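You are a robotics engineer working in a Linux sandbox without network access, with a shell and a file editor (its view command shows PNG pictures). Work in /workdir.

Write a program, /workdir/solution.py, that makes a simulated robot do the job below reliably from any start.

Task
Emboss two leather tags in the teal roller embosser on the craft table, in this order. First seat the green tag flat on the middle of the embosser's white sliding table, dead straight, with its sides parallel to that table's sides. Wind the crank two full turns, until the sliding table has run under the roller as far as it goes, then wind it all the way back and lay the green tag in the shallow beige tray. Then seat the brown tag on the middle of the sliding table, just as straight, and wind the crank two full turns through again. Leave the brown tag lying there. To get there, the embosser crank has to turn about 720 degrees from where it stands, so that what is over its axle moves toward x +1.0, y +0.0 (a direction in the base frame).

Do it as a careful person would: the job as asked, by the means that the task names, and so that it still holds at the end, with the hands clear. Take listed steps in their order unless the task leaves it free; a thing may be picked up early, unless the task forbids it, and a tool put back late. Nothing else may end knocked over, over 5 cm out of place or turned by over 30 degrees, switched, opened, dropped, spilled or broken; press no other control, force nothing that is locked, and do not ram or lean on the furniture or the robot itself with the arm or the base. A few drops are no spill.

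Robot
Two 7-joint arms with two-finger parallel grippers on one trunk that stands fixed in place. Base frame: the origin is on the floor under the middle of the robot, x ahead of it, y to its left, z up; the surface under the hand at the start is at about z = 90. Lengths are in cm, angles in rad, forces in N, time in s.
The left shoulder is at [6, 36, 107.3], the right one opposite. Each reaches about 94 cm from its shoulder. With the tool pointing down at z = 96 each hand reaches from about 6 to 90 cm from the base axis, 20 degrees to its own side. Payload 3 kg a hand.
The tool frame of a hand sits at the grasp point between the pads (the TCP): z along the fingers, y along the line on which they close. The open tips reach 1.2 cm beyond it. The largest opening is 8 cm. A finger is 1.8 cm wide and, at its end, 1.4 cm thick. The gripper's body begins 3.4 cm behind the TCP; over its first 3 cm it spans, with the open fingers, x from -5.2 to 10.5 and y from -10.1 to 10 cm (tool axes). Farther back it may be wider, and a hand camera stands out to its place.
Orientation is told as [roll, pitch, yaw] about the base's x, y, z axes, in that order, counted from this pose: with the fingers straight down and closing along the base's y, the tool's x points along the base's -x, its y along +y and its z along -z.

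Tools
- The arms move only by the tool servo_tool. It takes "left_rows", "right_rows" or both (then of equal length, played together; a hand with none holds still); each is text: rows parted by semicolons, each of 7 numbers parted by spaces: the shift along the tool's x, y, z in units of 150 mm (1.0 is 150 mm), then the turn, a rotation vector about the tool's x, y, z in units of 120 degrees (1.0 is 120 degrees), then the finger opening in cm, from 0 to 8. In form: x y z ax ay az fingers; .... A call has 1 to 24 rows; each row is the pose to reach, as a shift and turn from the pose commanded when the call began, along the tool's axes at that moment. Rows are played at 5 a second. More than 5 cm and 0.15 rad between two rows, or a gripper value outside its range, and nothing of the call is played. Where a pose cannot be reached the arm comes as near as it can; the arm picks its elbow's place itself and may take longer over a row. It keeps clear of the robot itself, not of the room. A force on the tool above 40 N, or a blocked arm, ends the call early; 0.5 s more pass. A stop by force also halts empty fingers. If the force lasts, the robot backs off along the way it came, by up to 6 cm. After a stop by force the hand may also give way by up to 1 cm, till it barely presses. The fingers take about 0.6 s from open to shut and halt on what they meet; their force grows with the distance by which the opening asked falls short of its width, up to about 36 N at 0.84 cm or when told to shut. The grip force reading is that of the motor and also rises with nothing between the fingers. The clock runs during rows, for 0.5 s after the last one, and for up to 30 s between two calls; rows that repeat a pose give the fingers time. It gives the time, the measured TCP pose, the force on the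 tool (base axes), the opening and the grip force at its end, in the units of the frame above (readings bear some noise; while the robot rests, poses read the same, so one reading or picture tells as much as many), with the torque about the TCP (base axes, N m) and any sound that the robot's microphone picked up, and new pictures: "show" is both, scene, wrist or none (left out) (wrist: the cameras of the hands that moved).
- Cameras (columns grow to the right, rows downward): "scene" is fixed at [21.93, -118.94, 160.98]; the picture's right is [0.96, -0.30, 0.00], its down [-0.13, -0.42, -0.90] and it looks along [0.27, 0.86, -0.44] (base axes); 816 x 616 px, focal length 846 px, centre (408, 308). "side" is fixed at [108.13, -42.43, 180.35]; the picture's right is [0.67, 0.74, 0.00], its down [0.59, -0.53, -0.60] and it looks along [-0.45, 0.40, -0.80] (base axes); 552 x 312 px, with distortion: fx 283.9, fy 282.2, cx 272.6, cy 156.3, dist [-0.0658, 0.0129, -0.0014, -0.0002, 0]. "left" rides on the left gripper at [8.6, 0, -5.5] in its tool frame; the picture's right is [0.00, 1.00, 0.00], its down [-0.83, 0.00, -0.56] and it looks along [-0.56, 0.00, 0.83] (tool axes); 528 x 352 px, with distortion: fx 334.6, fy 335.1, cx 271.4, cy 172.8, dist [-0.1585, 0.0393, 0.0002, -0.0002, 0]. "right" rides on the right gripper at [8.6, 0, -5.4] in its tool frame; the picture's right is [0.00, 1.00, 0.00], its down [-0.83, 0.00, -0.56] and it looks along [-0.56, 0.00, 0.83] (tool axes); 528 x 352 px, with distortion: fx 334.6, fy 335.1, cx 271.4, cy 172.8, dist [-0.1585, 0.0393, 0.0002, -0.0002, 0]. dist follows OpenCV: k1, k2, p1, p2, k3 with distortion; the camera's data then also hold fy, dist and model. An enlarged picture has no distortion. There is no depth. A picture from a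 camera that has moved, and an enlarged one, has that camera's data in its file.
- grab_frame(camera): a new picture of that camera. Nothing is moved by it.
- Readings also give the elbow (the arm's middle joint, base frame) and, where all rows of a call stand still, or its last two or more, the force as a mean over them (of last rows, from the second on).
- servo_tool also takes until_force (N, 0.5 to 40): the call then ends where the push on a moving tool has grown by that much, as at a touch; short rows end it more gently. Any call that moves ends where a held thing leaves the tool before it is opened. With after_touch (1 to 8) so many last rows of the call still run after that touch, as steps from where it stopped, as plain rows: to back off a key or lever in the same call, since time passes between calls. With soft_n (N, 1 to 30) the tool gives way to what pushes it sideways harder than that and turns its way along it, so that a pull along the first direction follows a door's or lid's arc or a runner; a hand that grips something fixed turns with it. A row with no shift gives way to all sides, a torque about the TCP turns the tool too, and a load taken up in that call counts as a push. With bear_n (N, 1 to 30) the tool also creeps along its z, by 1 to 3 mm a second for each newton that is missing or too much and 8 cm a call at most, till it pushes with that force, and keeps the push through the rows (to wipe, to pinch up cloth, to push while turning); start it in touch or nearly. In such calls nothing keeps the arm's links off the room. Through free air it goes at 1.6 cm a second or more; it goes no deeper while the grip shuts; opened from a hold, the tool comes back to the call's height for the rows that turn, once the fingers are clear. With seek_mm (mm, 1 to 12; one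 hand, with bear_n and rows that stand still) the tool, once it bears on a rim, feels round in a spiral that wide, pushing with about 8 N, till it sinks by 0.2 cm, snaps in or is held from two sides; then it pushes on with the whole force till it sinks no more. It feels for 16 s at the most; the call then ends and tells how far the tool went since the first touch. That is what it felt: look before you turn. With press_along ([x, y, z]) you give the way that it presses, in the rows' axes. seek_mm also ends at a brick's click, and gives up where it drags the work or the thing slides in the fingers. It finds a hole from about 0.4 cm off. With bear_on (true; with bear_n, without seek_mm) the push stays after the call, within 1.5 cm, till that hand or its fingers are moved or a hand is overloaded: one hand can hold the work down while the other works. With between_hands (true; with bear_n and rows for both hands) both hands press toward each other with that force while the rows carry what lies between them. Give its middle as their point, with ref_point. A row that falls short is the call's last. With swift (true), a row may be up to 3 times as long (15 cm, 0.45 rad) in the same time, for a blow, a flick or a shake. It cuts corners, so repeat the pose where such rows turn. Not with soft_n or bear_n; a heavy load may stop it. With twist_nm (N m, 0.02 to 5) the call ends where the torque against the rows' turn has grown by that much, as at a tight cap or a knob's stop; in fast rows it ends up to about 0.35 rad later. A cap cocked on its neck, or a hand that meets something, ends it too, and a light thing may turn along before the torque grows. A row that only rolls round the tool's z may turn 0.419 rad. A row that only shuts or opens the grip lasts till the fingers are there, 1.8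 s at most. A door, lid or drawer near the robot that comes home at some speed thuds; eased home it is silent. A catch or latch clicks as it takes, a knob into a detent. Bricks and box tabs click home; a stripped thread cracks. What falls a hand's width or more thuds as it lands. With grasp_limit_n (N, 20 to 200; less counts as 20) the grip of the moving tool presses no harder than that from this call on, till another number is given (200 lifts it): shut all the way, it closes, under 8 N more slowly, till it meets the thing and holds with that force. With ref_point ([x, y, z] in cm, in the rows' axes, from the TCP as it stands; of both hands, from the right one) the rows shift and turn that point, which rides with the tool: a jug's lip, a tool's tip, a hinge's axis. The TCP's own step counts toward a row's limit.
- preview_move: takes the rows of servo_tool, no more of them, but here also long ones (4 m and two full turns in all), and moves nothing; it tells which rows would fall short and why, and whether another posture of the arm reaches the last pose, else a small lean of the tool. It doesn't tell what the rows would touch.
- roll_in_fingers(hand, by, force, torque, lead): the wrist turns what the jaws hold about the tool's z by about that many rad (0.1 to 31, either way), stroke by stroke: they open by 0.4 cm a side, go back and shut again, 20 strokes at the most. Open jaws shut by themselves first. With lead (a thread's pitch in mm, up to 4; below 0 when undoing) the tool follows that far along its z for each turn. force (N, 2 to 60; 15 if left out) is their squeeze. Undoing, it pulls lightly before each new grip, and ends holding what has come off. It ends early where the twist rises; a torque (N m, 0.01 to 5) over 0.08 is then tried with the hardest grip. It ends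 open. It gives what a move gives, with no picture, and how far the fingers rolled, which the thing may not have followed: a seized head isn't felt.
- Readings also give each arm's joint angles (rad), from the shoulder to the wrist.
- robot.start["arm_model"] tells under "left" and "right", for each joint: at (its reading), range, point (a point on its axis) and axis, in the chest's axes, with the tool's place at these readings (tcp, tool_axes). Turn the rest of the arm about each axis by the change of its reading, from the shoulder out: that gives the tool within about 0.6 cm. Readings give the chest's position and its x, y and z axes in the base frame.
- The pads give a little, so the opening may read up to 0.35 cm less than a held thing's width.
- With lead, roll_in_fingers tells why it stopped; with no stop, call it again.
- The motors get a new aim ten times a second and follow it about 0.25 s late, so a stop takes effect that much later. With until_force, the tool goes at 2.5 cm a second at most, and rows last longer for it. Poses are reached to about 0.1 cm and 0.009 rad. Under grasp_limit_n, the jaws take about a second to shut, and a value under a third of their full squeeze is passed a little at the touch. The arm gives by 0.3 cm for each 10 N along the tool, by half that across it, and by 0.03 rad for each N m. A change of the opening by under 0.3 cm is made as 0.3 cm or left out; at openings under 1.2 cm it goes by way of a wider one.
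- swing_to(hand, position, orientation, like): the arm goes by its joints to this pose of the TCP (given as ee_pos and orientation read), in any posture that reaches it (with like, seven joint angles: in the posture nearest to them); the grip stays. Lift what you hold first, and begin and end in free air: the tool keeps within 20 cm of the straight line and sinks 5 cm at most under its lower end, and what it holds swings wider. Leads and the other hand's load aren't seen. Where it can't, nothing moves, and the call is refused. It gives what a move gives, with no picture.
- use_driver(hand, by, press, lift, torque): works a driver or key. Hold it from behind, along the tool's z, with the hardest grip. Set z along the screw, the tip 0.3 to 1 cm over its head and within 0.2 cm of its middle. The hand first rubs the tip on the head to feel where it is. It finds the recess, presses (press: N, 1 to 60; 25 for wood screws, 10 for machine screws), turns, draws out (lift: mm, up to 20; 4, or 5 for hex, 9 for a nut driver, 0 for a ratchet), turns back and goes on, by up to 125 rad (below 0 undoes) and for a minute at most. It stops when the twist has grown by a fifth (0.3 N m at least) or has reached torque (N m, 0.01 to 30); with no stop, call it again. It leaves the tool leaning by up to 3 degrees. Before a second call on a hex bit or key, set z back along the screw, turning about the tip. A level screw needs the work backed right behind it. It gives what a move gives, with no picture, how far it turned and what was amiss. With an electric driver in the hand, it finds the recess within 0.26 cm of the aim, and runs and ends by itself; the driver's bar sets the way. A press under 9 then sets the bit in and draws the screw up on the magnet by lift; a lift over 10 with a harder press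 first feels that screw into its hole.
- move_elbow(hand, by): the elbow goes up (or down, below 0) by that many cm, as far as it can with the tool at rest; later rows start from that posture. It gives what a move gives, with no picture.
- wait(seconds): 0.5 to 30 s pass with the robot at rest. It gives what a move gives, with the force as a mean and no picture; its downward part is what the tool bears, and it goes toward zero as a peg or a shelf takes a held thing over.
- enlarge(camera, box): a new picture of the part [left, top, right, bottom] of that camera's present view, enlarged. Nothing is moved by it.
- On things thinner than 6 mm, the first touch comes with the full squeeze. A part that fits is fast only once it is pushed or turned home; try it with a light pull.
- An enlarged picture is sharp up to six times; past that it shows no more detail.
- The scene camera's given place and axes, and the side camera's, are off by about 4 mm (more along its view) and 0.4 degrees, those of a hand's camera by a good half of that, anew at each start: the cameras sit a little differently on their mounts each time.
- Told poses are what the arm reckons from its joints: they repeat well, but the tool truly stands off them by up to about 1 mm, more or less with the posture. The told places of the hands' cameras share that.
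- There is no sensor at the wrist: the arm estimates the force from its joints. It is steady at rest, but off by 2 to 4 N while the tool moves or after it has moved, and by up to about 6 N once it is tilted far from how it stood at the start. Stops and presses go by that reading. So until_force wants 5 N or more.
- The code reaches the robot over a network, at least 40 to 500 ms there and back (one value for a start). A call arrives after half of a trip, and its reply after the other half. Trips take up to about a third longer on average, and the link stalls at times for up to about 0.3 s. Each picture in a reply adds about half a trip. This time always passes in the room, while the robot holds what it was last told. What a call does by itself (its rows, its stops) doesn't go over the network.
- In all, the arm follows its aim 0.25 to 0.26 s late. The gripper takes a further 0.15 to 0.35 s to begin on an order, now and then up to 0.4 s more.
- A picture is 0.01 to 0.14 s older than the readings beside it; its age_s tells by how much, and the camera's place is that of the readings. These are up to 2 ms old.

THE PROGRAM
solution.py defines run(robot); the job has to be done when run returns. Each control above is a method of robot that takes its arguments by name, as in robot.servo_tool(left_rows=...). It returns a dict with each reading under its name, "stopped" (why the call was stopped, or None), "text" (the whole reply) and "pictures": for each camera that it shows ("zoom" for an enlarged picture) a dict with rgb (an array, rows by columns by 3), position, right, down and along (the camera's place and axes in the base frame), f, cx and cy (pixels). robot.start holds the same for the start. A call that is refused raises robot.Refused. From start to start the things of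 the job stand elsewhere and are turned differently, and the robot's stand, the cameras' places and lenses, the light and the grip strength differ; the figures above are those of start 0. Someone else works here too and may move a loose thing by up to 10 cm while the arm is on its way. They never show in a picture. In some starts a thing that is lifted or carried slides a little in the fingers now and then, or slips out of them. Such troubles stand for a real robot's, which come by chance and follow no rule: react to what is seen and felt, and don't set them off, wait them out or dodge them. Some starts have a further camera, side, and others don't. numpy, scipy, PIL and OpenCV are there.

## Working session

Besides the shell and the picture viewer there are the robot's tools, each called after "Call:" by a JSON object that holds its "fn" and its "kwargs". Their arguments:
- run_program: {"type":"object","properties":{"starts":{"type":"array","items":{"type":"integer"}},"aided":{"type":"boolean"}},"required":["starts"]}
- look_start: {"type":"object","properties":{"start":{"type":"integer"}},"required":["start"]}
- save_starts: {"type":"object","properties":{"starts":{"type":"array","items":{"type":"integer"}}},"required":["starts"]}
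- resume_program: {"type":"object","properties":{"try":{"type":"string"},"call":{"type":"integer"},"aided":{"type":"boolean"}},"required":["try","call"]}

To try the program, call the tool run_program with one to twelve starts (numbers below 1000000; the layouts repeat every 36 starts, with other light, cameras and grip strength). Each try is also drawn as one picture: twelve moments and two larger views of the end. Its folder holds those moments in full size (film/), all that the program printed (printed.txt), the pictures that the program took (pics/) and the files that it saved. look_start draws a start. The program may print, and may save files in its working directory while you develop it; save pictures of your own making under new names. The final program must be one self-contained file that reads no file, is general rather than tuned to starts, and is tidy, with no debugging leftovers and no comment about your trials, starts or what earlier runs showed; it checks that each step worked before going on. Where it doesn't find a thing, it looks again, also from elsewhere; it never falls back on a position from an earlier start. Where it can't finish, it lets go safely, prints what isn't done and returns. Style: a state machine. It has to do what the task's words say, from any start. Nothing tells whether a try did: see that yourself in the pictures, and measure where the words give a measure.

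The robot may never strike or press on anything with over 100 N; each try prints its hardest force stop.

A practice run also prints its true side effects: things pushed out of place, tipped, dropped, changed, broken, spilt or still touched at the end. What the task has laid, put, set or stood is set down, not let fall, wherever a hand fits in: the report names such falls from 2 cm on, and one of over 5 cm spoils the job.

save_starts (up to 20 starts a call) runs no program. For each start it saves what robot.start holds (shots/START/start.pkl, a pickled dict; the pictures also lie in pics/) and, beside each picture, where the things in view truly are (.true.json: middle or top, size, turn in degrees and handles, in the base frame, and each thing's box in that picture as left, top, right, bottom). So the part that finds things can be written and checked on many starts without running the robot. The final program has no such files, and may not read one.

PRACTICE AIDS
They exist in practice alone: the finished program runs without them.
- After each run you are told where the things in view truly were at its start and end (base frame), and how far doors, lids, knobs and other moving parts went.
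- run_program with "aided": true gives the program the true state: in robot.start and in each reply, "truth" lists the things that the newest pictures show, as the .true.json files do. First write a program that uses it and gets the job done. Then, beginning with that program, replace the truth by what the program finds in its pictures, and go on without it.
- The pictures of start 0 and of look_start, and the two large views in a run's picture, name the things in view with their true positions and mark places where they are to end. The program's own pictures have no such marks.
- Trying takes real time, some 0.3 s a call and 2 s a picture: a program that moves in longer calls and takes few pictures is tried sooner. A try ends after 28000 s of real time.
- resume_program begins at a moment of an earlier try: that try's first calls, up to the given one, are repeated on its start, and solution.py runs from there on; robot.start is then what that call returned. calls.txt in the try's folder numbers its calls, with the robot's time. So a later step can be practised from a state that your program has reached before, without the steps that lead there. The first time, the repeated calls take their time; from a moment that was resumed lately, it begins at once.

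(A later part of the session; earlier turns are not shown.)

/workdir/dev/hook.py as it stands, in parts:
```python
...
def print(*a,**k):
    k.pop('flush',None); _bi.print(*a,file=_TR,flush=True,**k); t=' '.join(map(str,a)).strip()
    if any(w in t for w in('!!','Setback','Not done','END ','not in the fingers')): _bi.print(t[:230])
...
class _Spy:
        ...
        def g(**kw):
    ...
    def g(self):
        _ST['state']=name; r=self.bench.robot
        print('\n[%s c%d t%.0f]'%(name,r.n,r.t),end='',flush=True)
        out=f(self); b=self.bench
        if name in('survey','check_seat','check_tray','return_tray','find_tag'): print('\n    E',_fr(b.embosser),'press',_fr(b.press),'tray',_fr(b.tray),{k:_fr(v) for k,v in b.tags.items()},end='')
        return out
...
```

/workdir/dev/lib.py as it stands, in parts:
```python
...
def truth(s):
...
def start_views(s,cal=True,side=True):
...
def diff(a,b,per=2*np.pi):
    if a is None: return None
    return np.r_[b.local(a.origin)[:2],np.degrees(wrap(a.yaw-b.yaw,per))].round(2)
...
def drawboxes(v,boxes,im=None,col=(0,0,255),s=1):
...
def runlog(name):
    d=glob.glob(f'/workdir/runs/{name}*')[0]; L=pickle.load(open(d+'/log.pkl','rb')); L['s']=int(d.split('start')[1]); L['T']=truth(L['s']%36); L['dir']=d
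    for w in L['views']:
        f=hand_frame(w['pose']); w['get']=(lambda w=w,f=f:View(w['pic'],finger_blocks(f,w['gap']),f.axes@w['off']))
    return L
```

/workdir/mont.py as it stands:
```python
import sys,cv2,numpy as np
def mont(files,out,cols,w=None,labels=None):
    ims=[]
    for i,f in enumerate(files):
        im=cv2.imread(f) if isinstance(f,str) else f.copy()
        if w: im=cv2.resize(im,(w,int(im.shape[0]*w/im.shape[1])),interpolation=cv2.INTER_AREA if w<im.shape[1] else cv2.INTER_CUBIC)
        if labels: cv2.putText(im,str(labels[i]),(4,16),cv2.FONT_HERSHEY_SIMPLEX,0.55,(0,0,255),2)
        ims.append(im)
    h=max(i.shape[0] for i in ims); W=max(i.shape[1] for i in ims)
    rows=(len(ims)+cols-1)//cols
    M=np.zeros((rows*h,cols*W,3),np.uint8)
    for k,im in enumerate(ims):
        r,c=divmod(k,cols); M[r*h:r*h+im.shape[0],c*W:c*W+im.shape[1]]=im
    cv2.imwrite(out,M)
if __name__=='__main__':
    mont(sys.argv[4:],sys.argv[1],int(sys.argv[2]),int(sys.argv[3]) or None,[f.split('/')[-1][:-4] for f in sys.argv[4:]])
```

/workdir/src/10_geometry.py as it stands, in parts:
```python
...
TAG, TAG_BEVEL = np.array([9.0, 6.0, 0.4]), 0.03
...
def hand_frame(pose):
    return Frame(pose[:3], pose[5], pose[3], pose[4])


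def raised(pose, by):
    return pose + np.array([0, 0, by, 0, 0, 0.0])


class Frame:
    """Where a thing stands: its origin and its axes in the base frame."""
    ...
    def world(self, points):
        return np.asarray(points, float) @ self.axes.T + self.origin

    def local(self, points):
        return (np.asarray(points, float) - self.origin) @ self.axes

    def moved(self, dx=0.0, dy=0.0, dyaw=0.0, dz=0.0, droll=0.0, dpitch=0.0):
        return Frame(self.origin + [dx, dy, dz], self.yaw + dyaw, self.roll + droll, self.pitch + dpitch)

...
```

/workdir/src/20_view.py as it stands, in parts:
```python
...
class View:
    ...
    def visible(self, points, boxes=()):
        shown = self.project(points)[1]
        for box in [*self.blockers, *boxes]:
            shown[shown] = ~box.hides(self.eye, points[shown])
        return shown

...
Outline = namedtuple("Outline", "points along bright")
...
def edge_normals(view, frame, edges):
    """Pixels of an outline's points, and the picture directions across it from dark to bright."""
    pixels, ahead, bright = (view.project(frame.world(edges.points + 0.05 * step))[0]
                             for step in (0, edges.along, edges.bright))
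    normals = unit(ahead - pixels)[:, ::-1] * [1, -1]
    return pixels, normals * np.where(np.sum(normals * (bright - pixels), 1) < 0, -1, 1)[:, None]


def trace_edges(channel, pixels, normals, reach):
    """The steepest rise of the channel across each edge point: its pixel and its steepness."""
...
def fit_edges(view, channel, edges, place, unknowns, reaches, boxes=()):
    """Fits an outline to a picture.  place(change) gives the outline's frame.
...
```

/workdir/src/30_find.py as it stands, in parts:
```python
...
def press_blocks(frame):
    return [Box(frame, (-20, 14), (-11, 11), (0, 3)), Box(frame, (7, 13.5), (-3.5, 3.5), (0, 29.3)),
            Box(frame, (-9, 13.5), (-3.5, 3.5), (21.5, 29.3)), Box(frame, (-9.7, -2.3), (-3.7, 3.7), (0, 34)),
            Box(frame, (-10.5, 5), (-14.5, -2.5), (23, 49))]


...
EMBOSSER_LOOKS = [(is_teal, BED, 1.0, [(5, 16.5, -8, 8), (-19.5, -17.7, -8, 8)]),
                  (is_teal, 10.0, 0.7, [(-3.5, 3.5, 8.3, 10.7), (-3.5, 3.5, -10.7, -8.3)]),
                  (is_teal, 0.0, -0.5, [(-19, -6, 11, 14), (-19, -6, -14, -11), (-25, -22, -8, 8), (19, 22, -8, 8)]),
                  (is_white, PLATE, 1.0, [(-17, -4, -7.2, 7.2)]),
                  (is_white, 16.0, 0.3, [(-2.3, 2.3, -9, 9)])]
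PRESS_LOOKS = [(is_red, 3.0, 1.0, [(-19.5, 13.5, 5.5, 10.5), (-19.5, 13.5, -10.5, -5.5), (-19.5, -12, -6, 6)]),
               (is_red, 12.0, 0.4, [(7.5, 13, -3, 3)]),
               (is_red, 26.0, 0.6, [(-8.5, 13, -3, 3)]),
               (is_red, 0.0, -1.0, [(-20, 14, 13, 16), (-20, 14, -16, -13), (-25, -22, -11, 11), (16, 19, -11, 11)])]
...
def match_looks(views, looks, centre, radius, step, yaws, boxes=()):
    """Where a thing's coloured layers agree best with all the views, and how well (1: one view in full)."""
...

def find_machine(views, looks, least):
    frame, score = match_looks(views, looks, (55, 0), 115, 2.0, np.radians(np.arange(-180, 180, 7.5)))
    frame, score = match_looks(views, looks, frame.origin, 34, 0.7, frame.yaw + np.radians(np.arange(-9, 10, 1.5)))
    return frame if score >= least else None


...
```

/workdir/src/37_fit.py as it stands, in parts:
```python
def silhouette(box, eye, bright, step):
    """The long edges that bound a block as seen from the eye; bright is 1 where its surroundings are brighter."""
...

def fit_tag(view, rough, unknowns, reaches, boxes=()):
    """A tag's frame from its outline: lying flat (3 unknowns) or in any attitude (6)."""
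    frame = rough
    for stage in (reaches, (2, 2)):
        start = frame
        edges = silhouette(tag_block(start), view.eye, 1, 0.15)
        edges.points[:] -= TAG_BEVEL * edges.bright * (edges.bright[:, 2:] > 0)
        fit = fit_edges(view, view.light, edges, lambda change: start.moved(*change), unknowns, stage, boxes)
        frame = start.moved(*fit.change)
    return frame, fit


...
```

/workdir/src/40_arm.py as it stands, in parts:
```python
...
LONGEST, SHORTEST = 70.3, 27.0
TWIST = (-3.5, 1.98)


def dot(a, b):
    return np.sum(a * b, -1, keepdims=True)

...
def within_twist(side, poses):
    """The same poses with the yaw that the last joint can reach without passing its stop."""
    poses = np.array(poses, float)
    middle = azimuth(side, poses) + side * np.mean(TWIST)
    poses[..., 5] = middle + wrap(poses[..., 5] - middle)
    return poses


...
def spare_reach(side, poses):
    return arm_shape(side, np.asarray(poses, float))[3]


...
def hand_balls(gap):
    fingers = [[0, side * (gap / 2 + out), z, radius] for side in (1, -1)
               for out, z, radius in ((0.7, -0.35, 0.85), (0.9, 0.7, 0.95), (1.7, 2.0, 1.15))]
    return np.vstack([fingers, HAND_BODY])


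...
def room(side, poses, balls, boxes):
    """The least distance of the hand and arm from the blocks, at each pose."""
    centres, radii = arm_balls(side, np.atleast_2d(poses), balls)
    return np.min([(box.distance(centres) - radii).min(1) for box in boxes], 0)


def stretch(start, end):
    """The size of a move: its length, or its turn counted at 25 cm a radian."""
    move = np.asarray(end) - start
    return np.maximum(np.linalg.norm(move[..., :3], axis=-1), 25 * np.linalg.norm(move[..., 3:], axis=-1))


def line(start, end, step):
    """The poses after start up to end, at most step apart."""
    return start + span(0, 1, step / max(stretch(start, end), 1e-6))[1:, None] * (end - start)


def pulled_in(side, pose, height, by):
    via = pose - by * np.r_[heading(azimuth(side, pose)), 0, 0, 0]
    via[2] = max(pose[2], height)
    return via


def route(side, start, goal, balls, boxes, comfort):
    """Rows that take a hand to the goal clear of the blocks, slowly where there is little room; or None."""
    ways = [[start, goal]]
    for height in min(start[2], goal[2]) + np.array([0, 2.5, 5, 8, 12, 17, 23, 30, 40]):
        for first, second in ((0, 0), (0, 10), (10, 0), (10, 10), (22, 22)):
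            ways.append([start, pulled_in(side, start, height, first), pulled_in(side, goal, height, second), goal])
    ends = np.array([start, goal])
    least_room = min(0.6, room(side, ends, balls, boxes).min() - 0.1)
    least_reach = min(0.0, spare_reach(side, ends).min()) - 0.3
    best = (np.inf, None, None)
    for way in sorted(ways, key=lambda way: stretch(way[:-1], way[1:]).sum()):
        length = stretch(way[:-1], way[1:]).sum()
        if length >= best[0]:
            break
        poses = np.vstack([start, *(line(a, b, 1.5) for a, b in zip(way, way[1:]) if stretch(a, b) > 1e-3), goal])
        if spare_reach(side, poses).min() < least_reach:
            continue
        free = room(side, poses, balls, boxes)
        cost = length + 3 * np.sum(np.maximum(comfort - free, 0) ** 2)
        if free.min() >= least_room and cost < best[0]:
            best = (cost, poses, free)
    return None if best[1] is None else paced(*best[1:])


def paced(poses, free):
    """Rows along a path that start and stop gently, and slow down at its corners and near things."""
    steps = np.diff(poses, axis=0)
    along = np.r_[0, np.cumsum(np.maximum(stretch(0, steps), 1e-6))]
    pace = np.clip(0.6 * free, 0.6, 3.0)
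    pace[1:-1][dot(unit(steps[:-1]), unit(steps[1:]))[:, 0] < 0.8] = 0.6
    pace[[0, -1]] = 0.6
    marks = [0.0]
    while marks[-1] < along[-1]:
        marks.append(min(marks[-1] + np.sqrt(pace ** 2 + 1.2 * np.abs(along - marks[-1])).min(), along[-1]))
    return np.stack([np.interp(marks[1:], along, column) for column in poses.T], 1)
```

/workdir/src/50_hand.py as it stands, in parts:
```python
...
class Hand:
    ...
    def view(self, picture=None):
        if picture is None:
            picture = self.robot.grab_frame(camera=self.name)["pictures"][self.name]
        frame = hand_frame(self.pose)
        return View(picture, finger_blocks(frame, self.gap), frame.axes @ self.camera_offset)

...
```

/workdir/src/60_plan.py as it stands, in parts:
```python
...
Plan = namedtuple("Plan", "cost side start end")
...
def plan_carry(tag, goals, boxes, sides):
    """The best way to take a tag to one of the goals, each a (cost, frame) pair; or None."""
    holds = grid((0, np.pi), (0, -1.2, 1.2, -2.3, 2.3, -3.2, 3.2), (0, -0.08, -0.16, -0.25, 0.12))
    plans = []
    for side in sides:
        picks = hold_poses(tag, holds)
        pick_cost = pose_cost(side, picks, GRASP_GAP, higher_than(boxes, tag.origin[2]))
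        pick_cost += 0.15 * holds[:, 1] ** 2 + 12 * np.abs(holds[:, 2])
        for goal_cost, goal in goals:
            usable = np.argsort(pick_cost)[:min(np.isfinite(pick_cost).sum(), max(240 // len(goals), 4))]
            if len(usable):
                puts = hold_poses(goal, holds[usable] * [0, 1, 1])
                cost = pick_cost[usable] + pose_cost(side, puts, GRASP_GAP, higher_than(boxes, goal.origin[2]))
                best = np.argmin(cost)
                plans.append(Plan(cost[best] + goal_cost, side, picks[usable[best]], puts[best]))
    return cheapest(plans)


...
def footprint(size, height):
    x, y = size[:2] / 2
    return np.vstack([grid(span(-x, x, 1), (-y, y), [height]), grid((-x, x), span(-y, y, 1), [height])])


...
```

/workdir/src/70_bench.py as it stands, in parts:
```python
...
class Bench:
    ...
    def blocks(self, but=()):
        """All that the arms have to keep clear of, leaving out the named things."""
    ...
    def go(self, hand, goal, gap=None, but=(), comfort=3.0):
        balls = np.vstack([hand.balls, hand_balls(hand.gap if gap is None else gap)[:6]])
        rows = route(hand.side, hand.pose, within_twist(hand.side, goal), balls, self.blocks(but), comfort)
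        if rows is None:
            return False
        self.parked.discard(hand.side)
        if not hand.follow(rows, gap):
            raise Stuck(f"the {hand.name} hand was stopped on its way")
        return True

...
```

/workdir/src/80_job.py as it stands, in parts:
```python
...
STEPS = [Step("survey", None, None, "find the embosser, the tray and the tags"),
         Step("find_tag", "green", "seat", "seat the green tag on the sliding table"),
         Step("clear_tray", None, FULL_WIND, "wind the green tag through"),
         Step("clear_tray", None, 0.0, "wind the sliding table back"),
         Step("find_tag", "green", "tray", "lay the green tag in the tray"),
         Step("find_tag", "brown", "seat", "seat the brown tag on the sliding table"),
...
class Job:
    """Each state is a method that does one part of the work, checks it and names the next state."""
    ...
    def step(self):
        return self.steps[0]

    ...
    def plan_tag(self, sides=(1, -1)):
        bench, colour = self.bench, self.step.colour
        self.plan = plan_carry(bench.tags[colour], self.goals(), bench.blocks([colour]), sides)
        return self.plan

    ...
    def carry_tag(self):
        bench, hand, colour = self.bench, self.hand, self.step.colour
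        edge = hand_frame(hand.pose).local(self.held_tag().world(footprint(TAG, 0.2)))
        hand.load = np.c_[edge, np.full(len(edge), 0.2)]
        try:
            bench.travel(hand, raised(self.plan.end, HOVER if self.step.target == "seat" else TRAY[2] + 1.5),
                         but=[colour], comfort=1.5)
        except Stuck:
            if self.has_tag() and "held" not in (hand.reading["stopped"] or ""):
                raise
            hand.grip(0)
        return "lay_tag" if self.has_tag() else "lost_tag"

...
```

View /workdir/runs/009_start2/film.png

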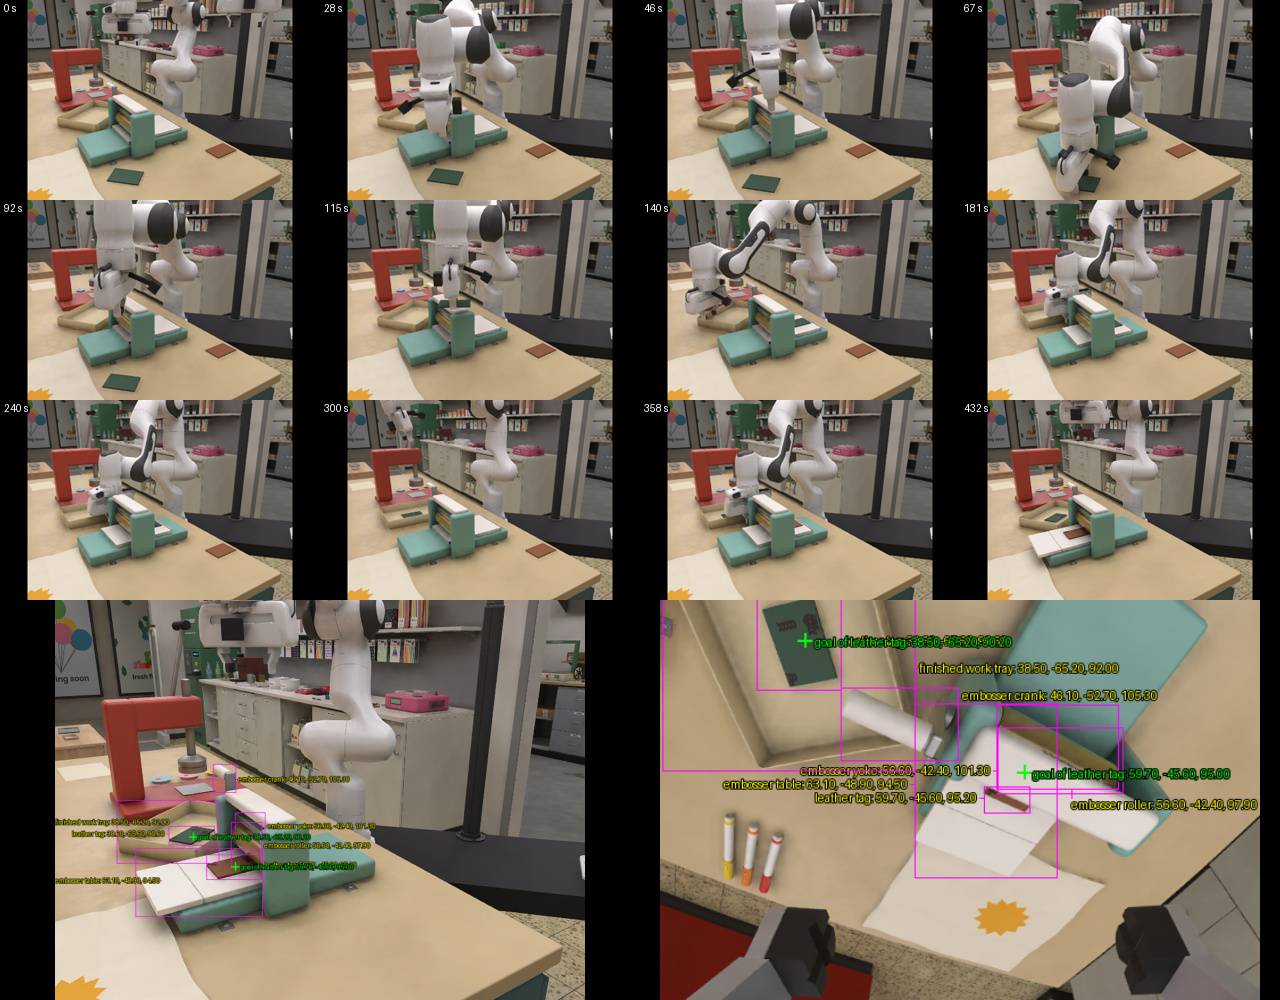

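```bash
cd /workdir && sed -i "s#d=glob.glob(f'/workdir/runs/{name}\*')\[0\]#d=sorted(glob.glob(f'/workdir/runs/{name}*'),key=len)[0]#" dev/lib.py && cat >> dev/lib.py <<'E'
np.set_printoptions(suppress=True,linewidth=170)
class FakeRobot:
    start={}
    class Refused(Exception): pass
def F4(a): return Frame(a[:3],np.radians(a[3]))
def fakejob(E,press,tray,tags,step):
    j=Job(FakeRobot()); b=j.bench; b.embosser,b.press,b.tray,b.tags=E,press,tray,dict(tags); j.steps=list(STEPS[step:]); return j
E
cat > /tmp/a.py <<'E'
exec(open('/workdir/dev/lib.py').read())
cases=[(fakejob(F4([64.98,35.03,90,.27]),F4([66.3,-21.3,90,1.5]),F4([79.17,5.63,90,26]),{'green':F4([53.43,34.99,95,.13]),'brown':F4([58.47,62.53,90,20])},4),1),
(fakejob(F4([69.92,0.09,90,.09]),F4([71,-56.7,90,1.5]),F4([87.71,-30.44,90,82]),{'green':F4([58.33,-.12,95,-.34]),'brown':F4([44.41,33.96,90,80])},4),-1),
(fakejob(F4([70.73,-28.08,90,-44.87]),F4([35,-72.7,90,66]),F4([63.93,-57.48,90,175]),{'green':F4([78.43,-6.2,90,31.19]),'brown':F4([78.23,9.92,90,10])},1),-1)]
for j,side in cases:
    p=j.plan_tag([side]); b=j.bench
    a=within_twist(side,raised(p.start,2.5)); g=within_twist(side,raised(p.end,2.5 if j.step.target=='seat' else 5.5))
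    print(p.cost,a.round(2),g.round(2),'spare',spare_reach(side,[a,g,within_twist(side,p.end)]).round(2),'room',room(side,np.array([a,g]),hand_balls(5.9),b.blocks(['green'])).round(2))
    for h in (0,5,10,17): 
        P=line(raised(a,h),raised(g,h),3); print(h,'spare',spare_reach(side,P).min().round(1),'room',room(side,P,hand_balls(5.9),b.blocks(['green'])).min().round(1))
    for e in(a,g):
        P=np.array([raised(e,h) for h in range(0,14,2)]); print('  up spare',spare_reach(side,P).round(1),'room',room(side,P,hand_balls(5.9),b.blocks(['green'])).round(1))
E
python /tmp/a.py
```

```text
2.0510453913967464 [52.23 34.99 98.7   0.    0.    0.  ] [77.97  5.62 97.1   0.    0.    0.  ] spare [10.29  0.19  0.8 ] room [2.5  1.79]
0 spare 0.2 room -3.5
5 spare -0.7 room -2.3
10 spare -2.0 room -1.9
17 spare -4.3 room 4.8
  up spare [10.3 11.4 12.5 13.6 14.7 15.7 16.8] room [2.5 3.5 4.  5.1 6.4 7.6 8.8]
  up spare [ 0.2 -0.1 -0.5 -1.  -1.4 -2.  -2.6] room [1.8 1.6 1.4 1.3 1.5 2.8 4.5]
3.2689083696756764 [57.13 -0.11 98.7   0.    0.   -0.01] [ 84.03 -30.09  97.1    0.     0.     0.  ] spare [13.09  0.05  0.66] room [2.5  3.16]
0 spare 0.1 room -3.6
5 spare -0.9 room -2.4
10 spare -2.1 room -1.4
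17 spare -4.4 room 4.9
  up spare [13.1 14.  14.3 13.7 13.  12.3 11.5] room [2.5 3.5 4.  5.1 6.4 7.6 8.8]
  up spare [ 0.1 -0.3 -0.7 -1.1 -1.6 -2.1 -2.7] room [3.2 3.  2.7 2.6 2.8 3.7 5.2]
1.7811892458090182 [78.43 -6.2  93.7   0.    0.    3.69] [ 62.58 -19.97  98.7    0.     0.    -0.78] spare [ 0.42 12.17 11.04] room [2.5 2.3]
0 spare 0.9 room -4.9
5 spare 0.2 room -3.1
10 spare -0.8 room 1.6
17 spare -2.8 room 7.2
  up spare [ 0.4  0.2 -0.1 -0.4 -0.8 -1.3 -1.8] room [2.5 2.7 2.7 2.7 2.9 3.8 5.2]
  up spare [12.2 13.1 14.  15.  15.9 15.6 14.8] room [2.3 2.3 2.9 4.2 5.5 6.6 7.9]
```

```bash
cd /workdir && python - <<'E'
s=open('src/40_arm.py').read()
a=s.index('def route('); b=s.index('def paced(')
s=s[:a]+'''def route(side, start, goal, balls, boxes, comfort, laden=False):
    """Rows that take a hand to the goal clear of the blocks, and low if it is laden; or None."""
    ends = np.array([start, goal])
    least_room = min(0.6, room(side, ends, balls, boxes).min() - 0.1)
    least_reach = min(0.0, spare_reach(side, ends).min()) - 0.3

    def tried(corners):
        legs = (line(a, b, 1.5) for a, b in zip(corners, corners[1:]) if stretch(a, b) > 1e-3)
        poses = np.vstack([start, *legs, goal])
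        free, steps = room(side, poses, balls, boxes), np.r_[0, stretch(poses[:-1], poses[1:])]
        fault = np.sum(np.maximum(least_room - free, 0) + np.maximum(least_reach - spare_reach(side, poses), 0))
        toll = 1 + 2 * np.maximum(comfort - free, 0) ** 2 + 0.4 * laden * (poses[:, 2] - ends[:, 2].min()).clip(0)
        return Way(steps @ toll + 100 * fault + 50 * (fault > 0), fault, corners, poses, free)

    best = tried(np.linspace(start, goal, 6))
    for height in ends[:, 2].min() + np.array([2.5, 5, 8, 12, 17, 23, 30, 40]):
        for first, second in ((0, 0), (0, 10), (10, 0), (10, 10), (22, 22)):
            over = np.linspace(pulled_in(side, start, height, first), pulled_in(side, goal, height, second), 4)
            corners = np.vstack([start, over, goal])
            if stretch(corners[:-1], corners[1:]).sum() < best.cost:
                best = min(best, tried(corners), key=lambda way: way.cost)
    dice = np.random.default_rng(0)
    for attempt in range(1500):
        if not best.fault and attempt >= 400 * laden:
            break
        corners, (first, last) = best.corners.copy(), sorted(dice.integers(1, 5, 2))
        corners[first:last + 1] += dice.choice([1, 3, 7]) * dice.normal(size=6) * [1, 1, 1, 0, 0.012, 0.03]
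        best = min(best, tried(corners), key=lambda way: way.cost)
    return None if best.fault else paced(best.poses, best.free)


'''+s[b:]
s=s.replace('''TWIST = (-3.5, 1.98)
''','''TWIST = (-3.5, 1.98)

# A hand's way through the air: its poses from corner to corner, and the room that it has at each.
Way = namedtuple("Way", "cost fault corners poses free")
''')
open('src/40_arm.py','w').write(s)
s=open('src/70_bench.py').read()
s=s.replace("self.blocks(but), comfort)\n        if rows","self.blocks(but), comfort,\n                     laden=len(hand.load) > 0)\n        if rows")
open('src/70_bench.py','w').write(s)
E
cat >> /tmp/a.py <<'E'
    edge=hand_frame(a).local(b.tags['green'].moved(dz=2.5).world(footprint(TAG,.2))); balls=np.vstack([hand_balls(5.9),np.c_[edge,np.full(len(edge),.2)]])
    t=time.time(); R=route(side,a,g,balls,b.blocks(['green']),1.5,True); print('  t',time.time()-t,None if R is None else len(R))
    if R is not None: print(np.c_[b.embosser.local(R[:,:3]),R[:,4:],room(side,R,balls,b.blocks(['green'])),spare_reach(side,R)][::5].round(1))
E
python /tmp/a.py | grep -v spare
```

```text
  t 6.084104061126709 51
[[-12.8  -0.6   8.7  -0.   -0.    2.4  10.2]
 [-13.6  -7.2   8.2  -0.1  -0.2   1.9   8.6]
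 [-14.3 -13.1   7.7  -0.1  -0.4   1.9   7.3]
 [-13.6 -19.4   3.6  -0.1  -0.3   2.1   6.6]
 [-10.9 -25.    4.3  -0.1  -0.1   2.9   7.3]
 [ -8.1 -30.7   5.3  -0.1   0.1   1.2   8.7]
 [ -5.7 -35.6   6.2  -0.1   0.2   2.   10.3]
 [ -1.6 -37.2   6.7  -0.1   0.3   1.9  10.5]
 [  3.6 -34.5   6.7  -0.    0.1   1.5   6.2]
 [  9.2 -31.5   6.9   0.    0.    1.6   2.4]
 [ 12.9 -29.5   7.1   0.    0.    1.8   0.2]]
  t 6.420206069946289 43
[[-13.2  -0.6   8.6  -0.   -0.    2.4  12.9]
 [-17.3  -5.4   7.9  -0.   -0.    1.7  10.8]
 [-21.1  -9.8   7.3  -0.   -0.1   1.2   9.3]
 [-19.9 -14.2   7.   -0.   -0.1   2.5   9.3]
 [-12.5 -23.9   6.3   0.   -0.    4.6  10.7]
 [ -5.6 -31.9   6.2   0.    0.    2.4  12.1]
 [  0.  -33.2   7.    0.    0.    2.   13.5]
 [  6.2 -31.9   7.    0.    0.    1.8   7.6]
 [ 11.8 -30.7   7.1   0.    0.    1.7   2.2]]
  t 12.39189624786377 102
[[-10.5  20.9   3.9  -0.    3.7   2.7   0.5]
 [-18.7  20.6   6.8  -0.1   3.7   5.    1. ]
 [-22.6  15.2   6.5  -0.1   3.5   3.1   6.8]
 [-26.3   8.2   5.7  -0.1   3.2   1.4  14.6]
 [-29.5   2.3   4.9  -0.1   2.9   1.9  12.5]
 [-32.5  -3.4   4.2  -0.2   2.7   2.2  10.3]
 [-36.   -9.9   3.4  -0.2   2.4   1.5   7.3]
 [-35.7 -12.7   3.2  -0.2   2.2   1.3   4. ]
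 [-32.7 -14.    3.2  -0.1   2.    1.4   2.7]
 [-29.5 -15.4   3.2  -0.1   1.8   1.5   1.8]
 [-26.2 -16.9   3.2  -0.1   1.5   1.6   1.4]
 [-22.7 -18.4   3.2  -0.1   1.3   1.7   1.5]
 [-19.  -20.    3.2  -0.    1.    1.9   2.2]
 [-16.2 -21.1   3.3  -0.    0.8   2.1   3.2]
 [-15.2 -20.4   3.8  -0.    0.5   2.6   4.5]
 [-14.  -19.6   4.4  -0.    0.2   3.2   6. ]
 [-12.5 -18.6   5.1  -0.   -0.3   3.8   7.8]
 [-11.3 -17.2   5.8  -0.   -0.6   3.1   8.5]
 [-11.4 -11.2   6.8  -0.   -0.7   0.6   9.5]
 [-11.4  -6.6   7.6  -0.   -0.7   1.4  10.5]
 [-11.5  -0.4   8.6  -0.   -0.8   2.3  12.1]]
```

```bash
cd /workdir && python - <<'E'
s=open('src/40_arm.py').read()
a=s.index('def route('); b=s.index('def paced(')
s=s[:a]+'''def route(side, start, goal, balls, boxes, comfort, laden=False):
    """Rows that take a hand to the goal clear of the blocks, and low if it is laden; or None."""
    ends = np.array([start, goal])
    lowest, straight = ends[:, 2].min(), np.linspace(start[:2], goal[:2], 30)
    least_room = min(0.6, room(side, ends, balls, boxes).min() - 0.1)
    least_reach = min(0.0, spare_reach(side, ends).min()) - 0.3

    def tried(corners):
        legs = (line(a, b, 1.5) for a, b in zip(corners, corners[1:]) if stretch(a, b) > 1e-3)
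        poses = np.vstack([start, *legs, goal])
        free = room(side, poses, balls, boxes)
        fault = np.sum(np.maximum(least_room - free, 0) + np.maximum(least_reach - spare_reach(side, poses), 0))
        steps = np.linalg.norm(np.diff(poses, axis=0, prepend=[start]) * [1, 1, 1, 12, 12, 12], axis=1)
        astray = np.linalg.norm(poses[:, None, :2] - straight, axis=2).min(1)
        toll = 1 + 3 * np.maximum(comfort - free, 0) ** 2 + laden * (0.25 * (poses[:, 2] - lowest) + (astray / 14) ** 2)
        return Way(steps @ toll + 100 * fault + 50 * (fault > 0), fault, corners, poses, free)

    best = tried(np.linspace(start, goal, 6))
    for height in lowest + np.array([2.5, 5, 8, 12, 17, 23, 30, 40]):
        for first, second in ((0, 0), (0, 10), (10, 0), (10, 10), (22, 22)):
            over = np.linspace(pulled_in(side, start, height, first), pulled_in(side, goal, height, second), 4)
            corners = np.vstack([start, over, goal])
            if np.linalg.norm(np.diff(corners[:, :3], axis=0), axis=1).sum() < best.cost:
                best = min(best, tried(corners), key=lambda way: way.cost)
    dice = np.random.default_rng(0)
    for attempt in range(1500):
        if not best.fault and attempt >= 400 * laden:
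            break
        corners, (first, last) = best.corners.copy(), sorted(dice.integers(1, 5, 2))
        corners[first:last + 1] += dice.choice([1, 3, 7]) * dice.normal(size=6) * [1, 1, 1, 0, 0.012, 0.03]
        corners[:, 2] = np.maximum(corners[:, 2], lowest)
        best = min(best, tried(corners), key=lambda way: way.cost)
    return None if best.fault else paced(best.poses, best.free)


'''+s[b:]
open('src/40_arm.py','w').write(s)
s=open('src/60_plan.py').read()
s=s.replace('''                best = np.argmin(cost)
                plans.append(Plan(cost[best] + goal_cost''','''                cost += 0.4 * np.abs(within_twist(side, puts) - within_twist(side, picks[usable]))[:, 5]
                best = np.argmin(cost)
                plans.append(Plan(cost[best] + goal_cost''')
open('src/60_plan.py','w').write(s)
E
python /tmp/a.py | grep -v ' up spare' | grep -v '^[0-9]* spare'
```

```text
2.0520227757778633 [52.23 34.99 98.7   0.    0.    0.  ] [77.97  5.62 97.1   0.    0.    0.  ] spare [10.29  0.19  0.8 ] room [2.5  1.79]
  t 6.088620662689209 49
[[-12.7  -0.6   8.7   0.   -0.    2.4  10.5]
 [-12.6  -7.3   8.5   0.1  -0.    1.9  12.4]
 [-12.5 -13.7   8.4   0.2  -0.1   1.9  14.3]
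 [-12.4 -19.3   8.3   0.2  -0.1   1.1  16.1]
 [-12.7 -26.3   7.2   0.2  -0.    5.1  14.6]
 [ -7.7 -29.8   7.1   0.2   0.2   1.2  15.2]
 [ -3.7 -32.1   7.1   0.2   0.3   1.1  11. ]
 [  0.7 -34.6   7.1   0.2   0.4   1.6   6.5]
 [  4.6 -37.    7.1   0.2   0.4   2.    1.6]
 [ 10.1 -32.    7.1   0.1   0.1   2.8   0.5]]
3.271910335989107 [57.13 -0.11 98.7   0.    0.   -0.01] [ 84.03 -30.09  97.1    0.     0.     0.  ] spare [13.09  0.05  0.66] room [2.5  3.16]
  t 5.794773578643799 46
[[-13.   -0.6   8.7  -0.   -0.    2.5  12.9]
 [-15.1  -5.7   8.9  -0.1  -0.3   2.5  10.9]
 [-13.  -10.7   7.9  -0.1  -0.2   1.4   9.5]
 [-10.7 -16.1   7.1  -0.1  -0.    1.9   8.1]
 [ -8.6 -21.5   7.1  -0.1   0.1   1.4   7. ]
 [ -5.6 -28.4   7.1  -0.1   0.2   1.7   8.1]
 [ -2.9 -33.6   7.1  -0.    0.1   3.1  11.1]
 [  2.9 -32.6   7.1  -0.    0.1   2.   11.6]
 [  9.1 -31.2   7.1  -0.    0.    1.4   5.2]
 [ 14.1 -30.2   7.1   0.    0.    2.9   0.1]]
3.5688252788716905 [78.43 -6.2  93.7   0.    0.    3.69] [ 62.58 -19.97  98.7    0.     0.    -0.78] spare [ 0.42 12.17 11.04] room [2.5 2.3]
  t 11.91241455078125 94
[[-10.4  21.1   3.7   0.    3.7   2.4   0.8]
 [-13.8  22.7   3.7   0.2   3.5   1.7   3.8]
 [-14.2  22.6   3.8   0.2   3.2   1.9   3.5]
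 [-14.7  22.5   3.9   0.1   3.    2.1   3. ]
 [-15.1  22.5   4.    0.1   2.7   2.2   2.5]
 [-15.6  22.4   4.1   0.1   2.4   2.4   1.8]
 [-16.1  22.3   4.2   0.1   2.1   2.6   1.3]
 [-16.6  22.2   4.3   0.1   1.8   2.8   1. ]
 [-17.1  21.6   4.6   0.1   1.5   3.1   1.4]
 [-18.1  17.5   6.1   0.1   1.1   1.8   4.5]
 [-19.   13.6   7.6   0.1   0.8   2.4   7.4]
 [-18.6  11.2   8.    0.1   0.5   2.1   9.4]
 [-17.3   9.1   7.9   0.1   0.3   1.7  11.5]
 [-16.3   7.3   7.8   0.1   0.    1.4  13.2]
 [-15.4   5.7   7.8   0.1  -0.2   1.3  13.9]
 [-14.5   4.1   7.7   0.   -0.4   1.4  13. ]
 [-13.5   2.4   7.6   0.   -0.6   1.4  12.3]
 [-12.6   0.9   7.6   0.   -0.8   1.4  11.7]
 [-11.8  -0.1   8.   -0.   -0.9   1.7  11.7]]
```

```bash
cd /workdir && sed -i 's/but=\[colour\], comfort=1.5)/but=[colour], comfort=2.0)/; /hand.move(raised(hand.pose, 0.07), 0.1)/d' src/80_job.py && cat > /tmp/p.py <<'E'
exec(open('/workdir/dev/lib.py').read())
ims=[];lab=[]
for n in ('008_start11','009_start0','009_start2','009_start12','009_start13','009_start27','009_start34'):
    L=runlog(n); T=L['T']; sv=list(start_views(L['s']).values()); v=L['views'][2]['get']()
    out=[]
    for views in (sv,[v],[v]+sv):
        f,s=match_looks(views, PRESS_LOOKS, (55, 0), 115, 2.0, np.radians(np.arange(-180, 180, 7.5)))
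        f,s=match_looks(views, PRESS_LOOKS, f.origin, 34, 0.7, f.yaw + np.radians(np.arange(-9, 10, 1.5)))
        out.append('%s %.2f'%(diff(f,T['press']),s))
    print(n,*out,sep=' | ')
    ims.append(drawboxes(v,press_blocks(T['press']))); lab.append(n)
    if L['s'] in(2,12): ims.append(drawboxes(sv[0],press_blocks(T['press']))); lab.append(n)
mont(ims,'v/a.png',3,480,lab)
E
python /tmp/p.py
```

```text
008_start11 | [1.3 2.  0. ] 1.42 | [  -4.7    0.7 -177. ] 0.57 | [1.3 2.  1.5] 1.92
009_start0 | [ 1.  -0.3  0. ] 1.68 | [  -5.     0.3 -180. ] 0.61 | [1.  0.3 1.5] 2.14
009_start2 | [ 0.93  0.12 -1.5 ] 1.18 | [  -4.72    0.12 -178.5 ] 0.57 | [0.93 0.12 1.5 ] 1.63
009_start12 | [  89.67    7.9  -132.  ] 0.68 | [  7.23   0.27 118.5 ] 0.49 | [  6.16   0.34 108.  ] 1.07
009_start13 | [  -4.7    0.7 -178.5] 1.25 | [2.  0.7 1.5] 0.53 | [ -4.7   0.  178.5] 1.75
009_start27 | [1.  0.3 0. ] 1.45 | [  -5.     0.3 -178.5] 0.60 | [1.  0.3 1.5] 1.94
009_start34 | [ 1.3  0.7 -1.5] 1.36 | [  -5.3    0.  -180. ] 0.60 | [1.3 0.7 0. ] 1.81
```

View /workdir/v/a.png

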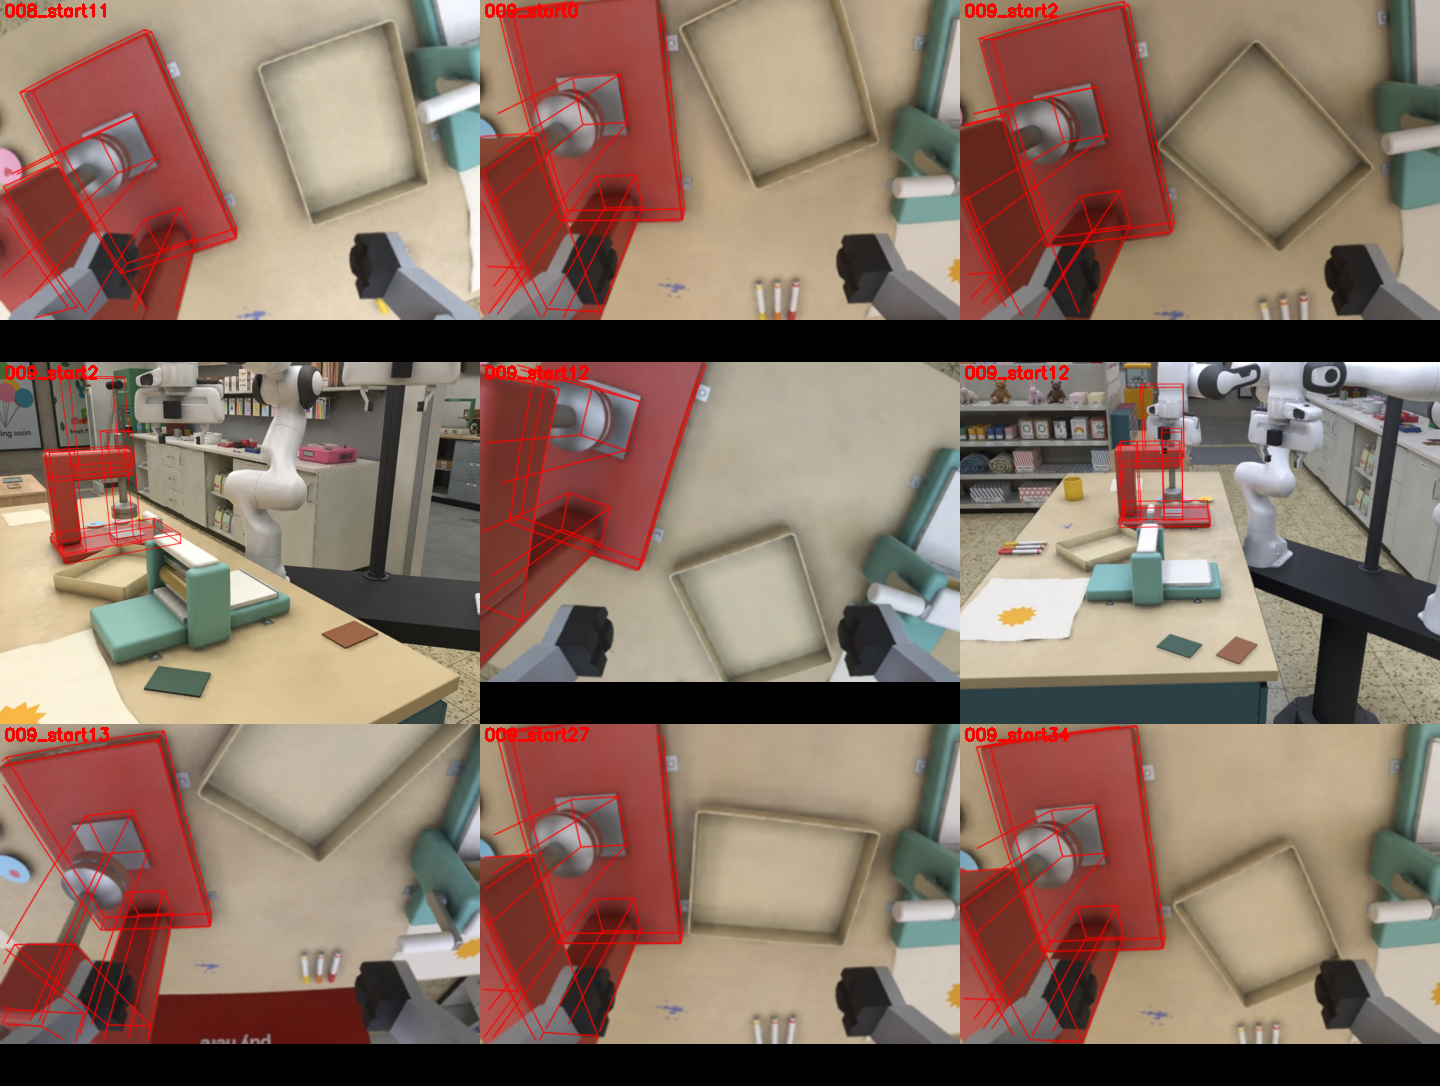

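```bash
cd /workdir && python - <<'E'
def sub(f,a,b):
    s=open(f).read(); assert a in s,(f,a); open(f,'w').write(s.replace(a,b,1))
sub('src/30_find.py','''def find_machine(views, looks, least):
    frame, score = match_looks(views, looks, (55, 0), 115, 2.0, np.radians(np.arange(-180, 180, 7.5)))
    frame, score = match_looks(views, looks, frame.origin, 34, 0.7, frame.yaw + np.radians(np.arange(-9, 10, 1.5)))
    return frame if score >= least else None
''','''def find_embosser(views):
    frame, _ = match_looks(views, EMBOSSER_LOOKS, (55, 0), 115, 2.0, np.radians(np.arange(-180, 180, 7.5)))
    frame, score = match_looks(views, EMBOSSER_LOOKS, frame.origin, 34, 0.7,
                               frame.yaw + np.radians(np.arange(-9, 10, 1.5)))
    return frame if score >= 0.7 else None


def find_press(views, embosser):
    """The red press, which is bolted to the table facing the same way as the embosser; or None."""
    frame, score = match_looks(views, PRESS_LOOKS, embosser.origin, 100, 0.8, [embosser.yaw])
    return frame if score >= 0.4 else None
''')
sub('src/37_fit.py','''def fit_tag(''','''def fit_press(view, rough):
    """The press's frame from the edges of its red base."""
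    base, *above = press_blocks(rough)
    fit = fit_edges(view, 150 * np.clip(view.warm, 0.25, 0.7), silhouette(base, view.eye, -1, 0.4),
                    lambda change: rough.moved(*change), 2, (20, 10, 5, 3), above)
    return rough.moved(*fit.change), fit


def fit_tag(''')
E
cat > /tmp/p.py <<'E'
exec(open('/workdir/dev/lib.py').read())
for n in ('008_start11','009_start0','009_start2','009_start12','009_start13','009_start27','009_start34'):
    L=runlog(n); T=L['T']; sv=list(start_views(L['s']).values()); v=L['views'][2]['get']()
    f=find_press([v]+sv,T['E']); g,fit=fit_press(v,f)
    base,*ab=press_blocks(T['press']); ed=silhouette(base,v.eye,-1,.4); sh=v.visible(T['press'].world(ed.points),ab); part=Outline(*(c[sh] for c in ed))
    px,nn=edge_normals(v,T['press'],part); t,st=trace_edges(150*np.clip(v.warm,.25,.7),px,nn,8); m=np.sum((t-px)*nn,1)*np.linalg.norm(T['press'].world(part.points)-v.eye,axis=1)/335
    print(n,diff(f,T['press']),diff(g,T['press']),np.round(fit[1:],2),[(b.astype(int).tolist(),int((k:=(part.bright==b).all(1)).sum()),round(float(np.median(m[k])),2)) for b in np.unique(part.bright,axis=0)])
for side in (True,False):
    o=[]
    for s in range(36):
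        T=truth(s); sv=list(start_views(s,False,side).values()); E=find_embosser(sv); f=find_press(sv,E); d=diff(f,T['press'])
        o.append('%d:%s'%(s,None if d is None else '%.0f'%np.hypot(*d[:2])))
    print(*o)
E
python /tmp/p.py
```

```text
008_start11 [1.6 1.8 0. ] [ 0.4  -0.42  0.  ] [  0.82   0.87 181.  ] [([-1, 0, -1], 19, -0.39), ([0, -1, 1], 84, 0.42), ([0, 1, -1], 26, 0.54), ([1, 0, -1], 54, 0.47)]
009_start0 [0.8 0.2 0. ] [ 0.23 -0.39  0.  ] [  0.74   1.04 170.  ] [([-1, 0, -1], 19, -0.4), ([0, -1, 1], 83, 0.4), ([0, 1, -1], 31, 0.45), ([1, 0, -1], 28, 0.28)]
009_start2 [1.13 0.43 0.  ] [ 0.37 -0.58  0.  ] [  0.75   0.97 182.  ] [([-1, 0, -1], 19, -0.58), ([0, -1, 1], 84, 0.58), ([0, 1, -1], 25, 0.2), ([1, 0, -1], 54, 0.43)]
009_start12 [1.13 1.56 0.  ] [ 0.45 -0.18  0.  ] [  0.93   0.55 101.  ] [([-1, 0, -1], 19, -0.42), ([0, -1, 1], 79, 0.18), ([0, 1, -1], 3, 0.68)]
009_start13 [0.  0.2 0. ] [ 0.47 -0.27  0.  ] [  0.69   1.18 192.  ] [([-1, 0, -1], 19, -0.14), ([0, -1, 1], 84, 0.26), ([0, 1, -1], 36, 0.69), ([1, 0, 1], 54, 0.61)]
009_start27 [0.8 0.2 0. ] [ 0.05 -0.33  0.  ] [  0.77   1.02 155.  ] [([-1, 0, -1], 19, -0.11), ([0, -1, 1], 82, 0.33), ([0, 1, -1], 31, 0.67), ([1, 0, -1], 18, 0.02)]
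009_start34 [0.8 1.  0. ] [ 0.05 -0.37  0.  ] [  0.79   1.   188.  ] [([-1, 0, -1], 19, -0.23), ([0, -1, 1], 84, 0.38), ([0, 1, -1], 31, 0.53), ([1, 0, -1], 54, 0.06)]
0:1 1:2 2:2 3:1 4:1 5:1 6:2 7:1 8:4 9:2 10:2 11:3 12:127 13:1 14:1 15:1 16:0 17:1 18:2 19:3 20:1 21:1 22:1 23:2 24:2 25:0 26:2 27:1 28:1 29:1 30:1 31:1 32:1 33:2 34:2 35:1
0:2 1:2 2:4 3:3 4:2 5:7 6:3 7:3 8:None 9:2 10:2 11:3 12:8 13:1 14:2 15:3 16:None 17:2 18:2 19:4 20:2 21:1 22:1 23:1 24:2 25:2 26:None 27:1 28:4 29:3 30:1 31:1 32:2 33:2 34:5 35:1
```

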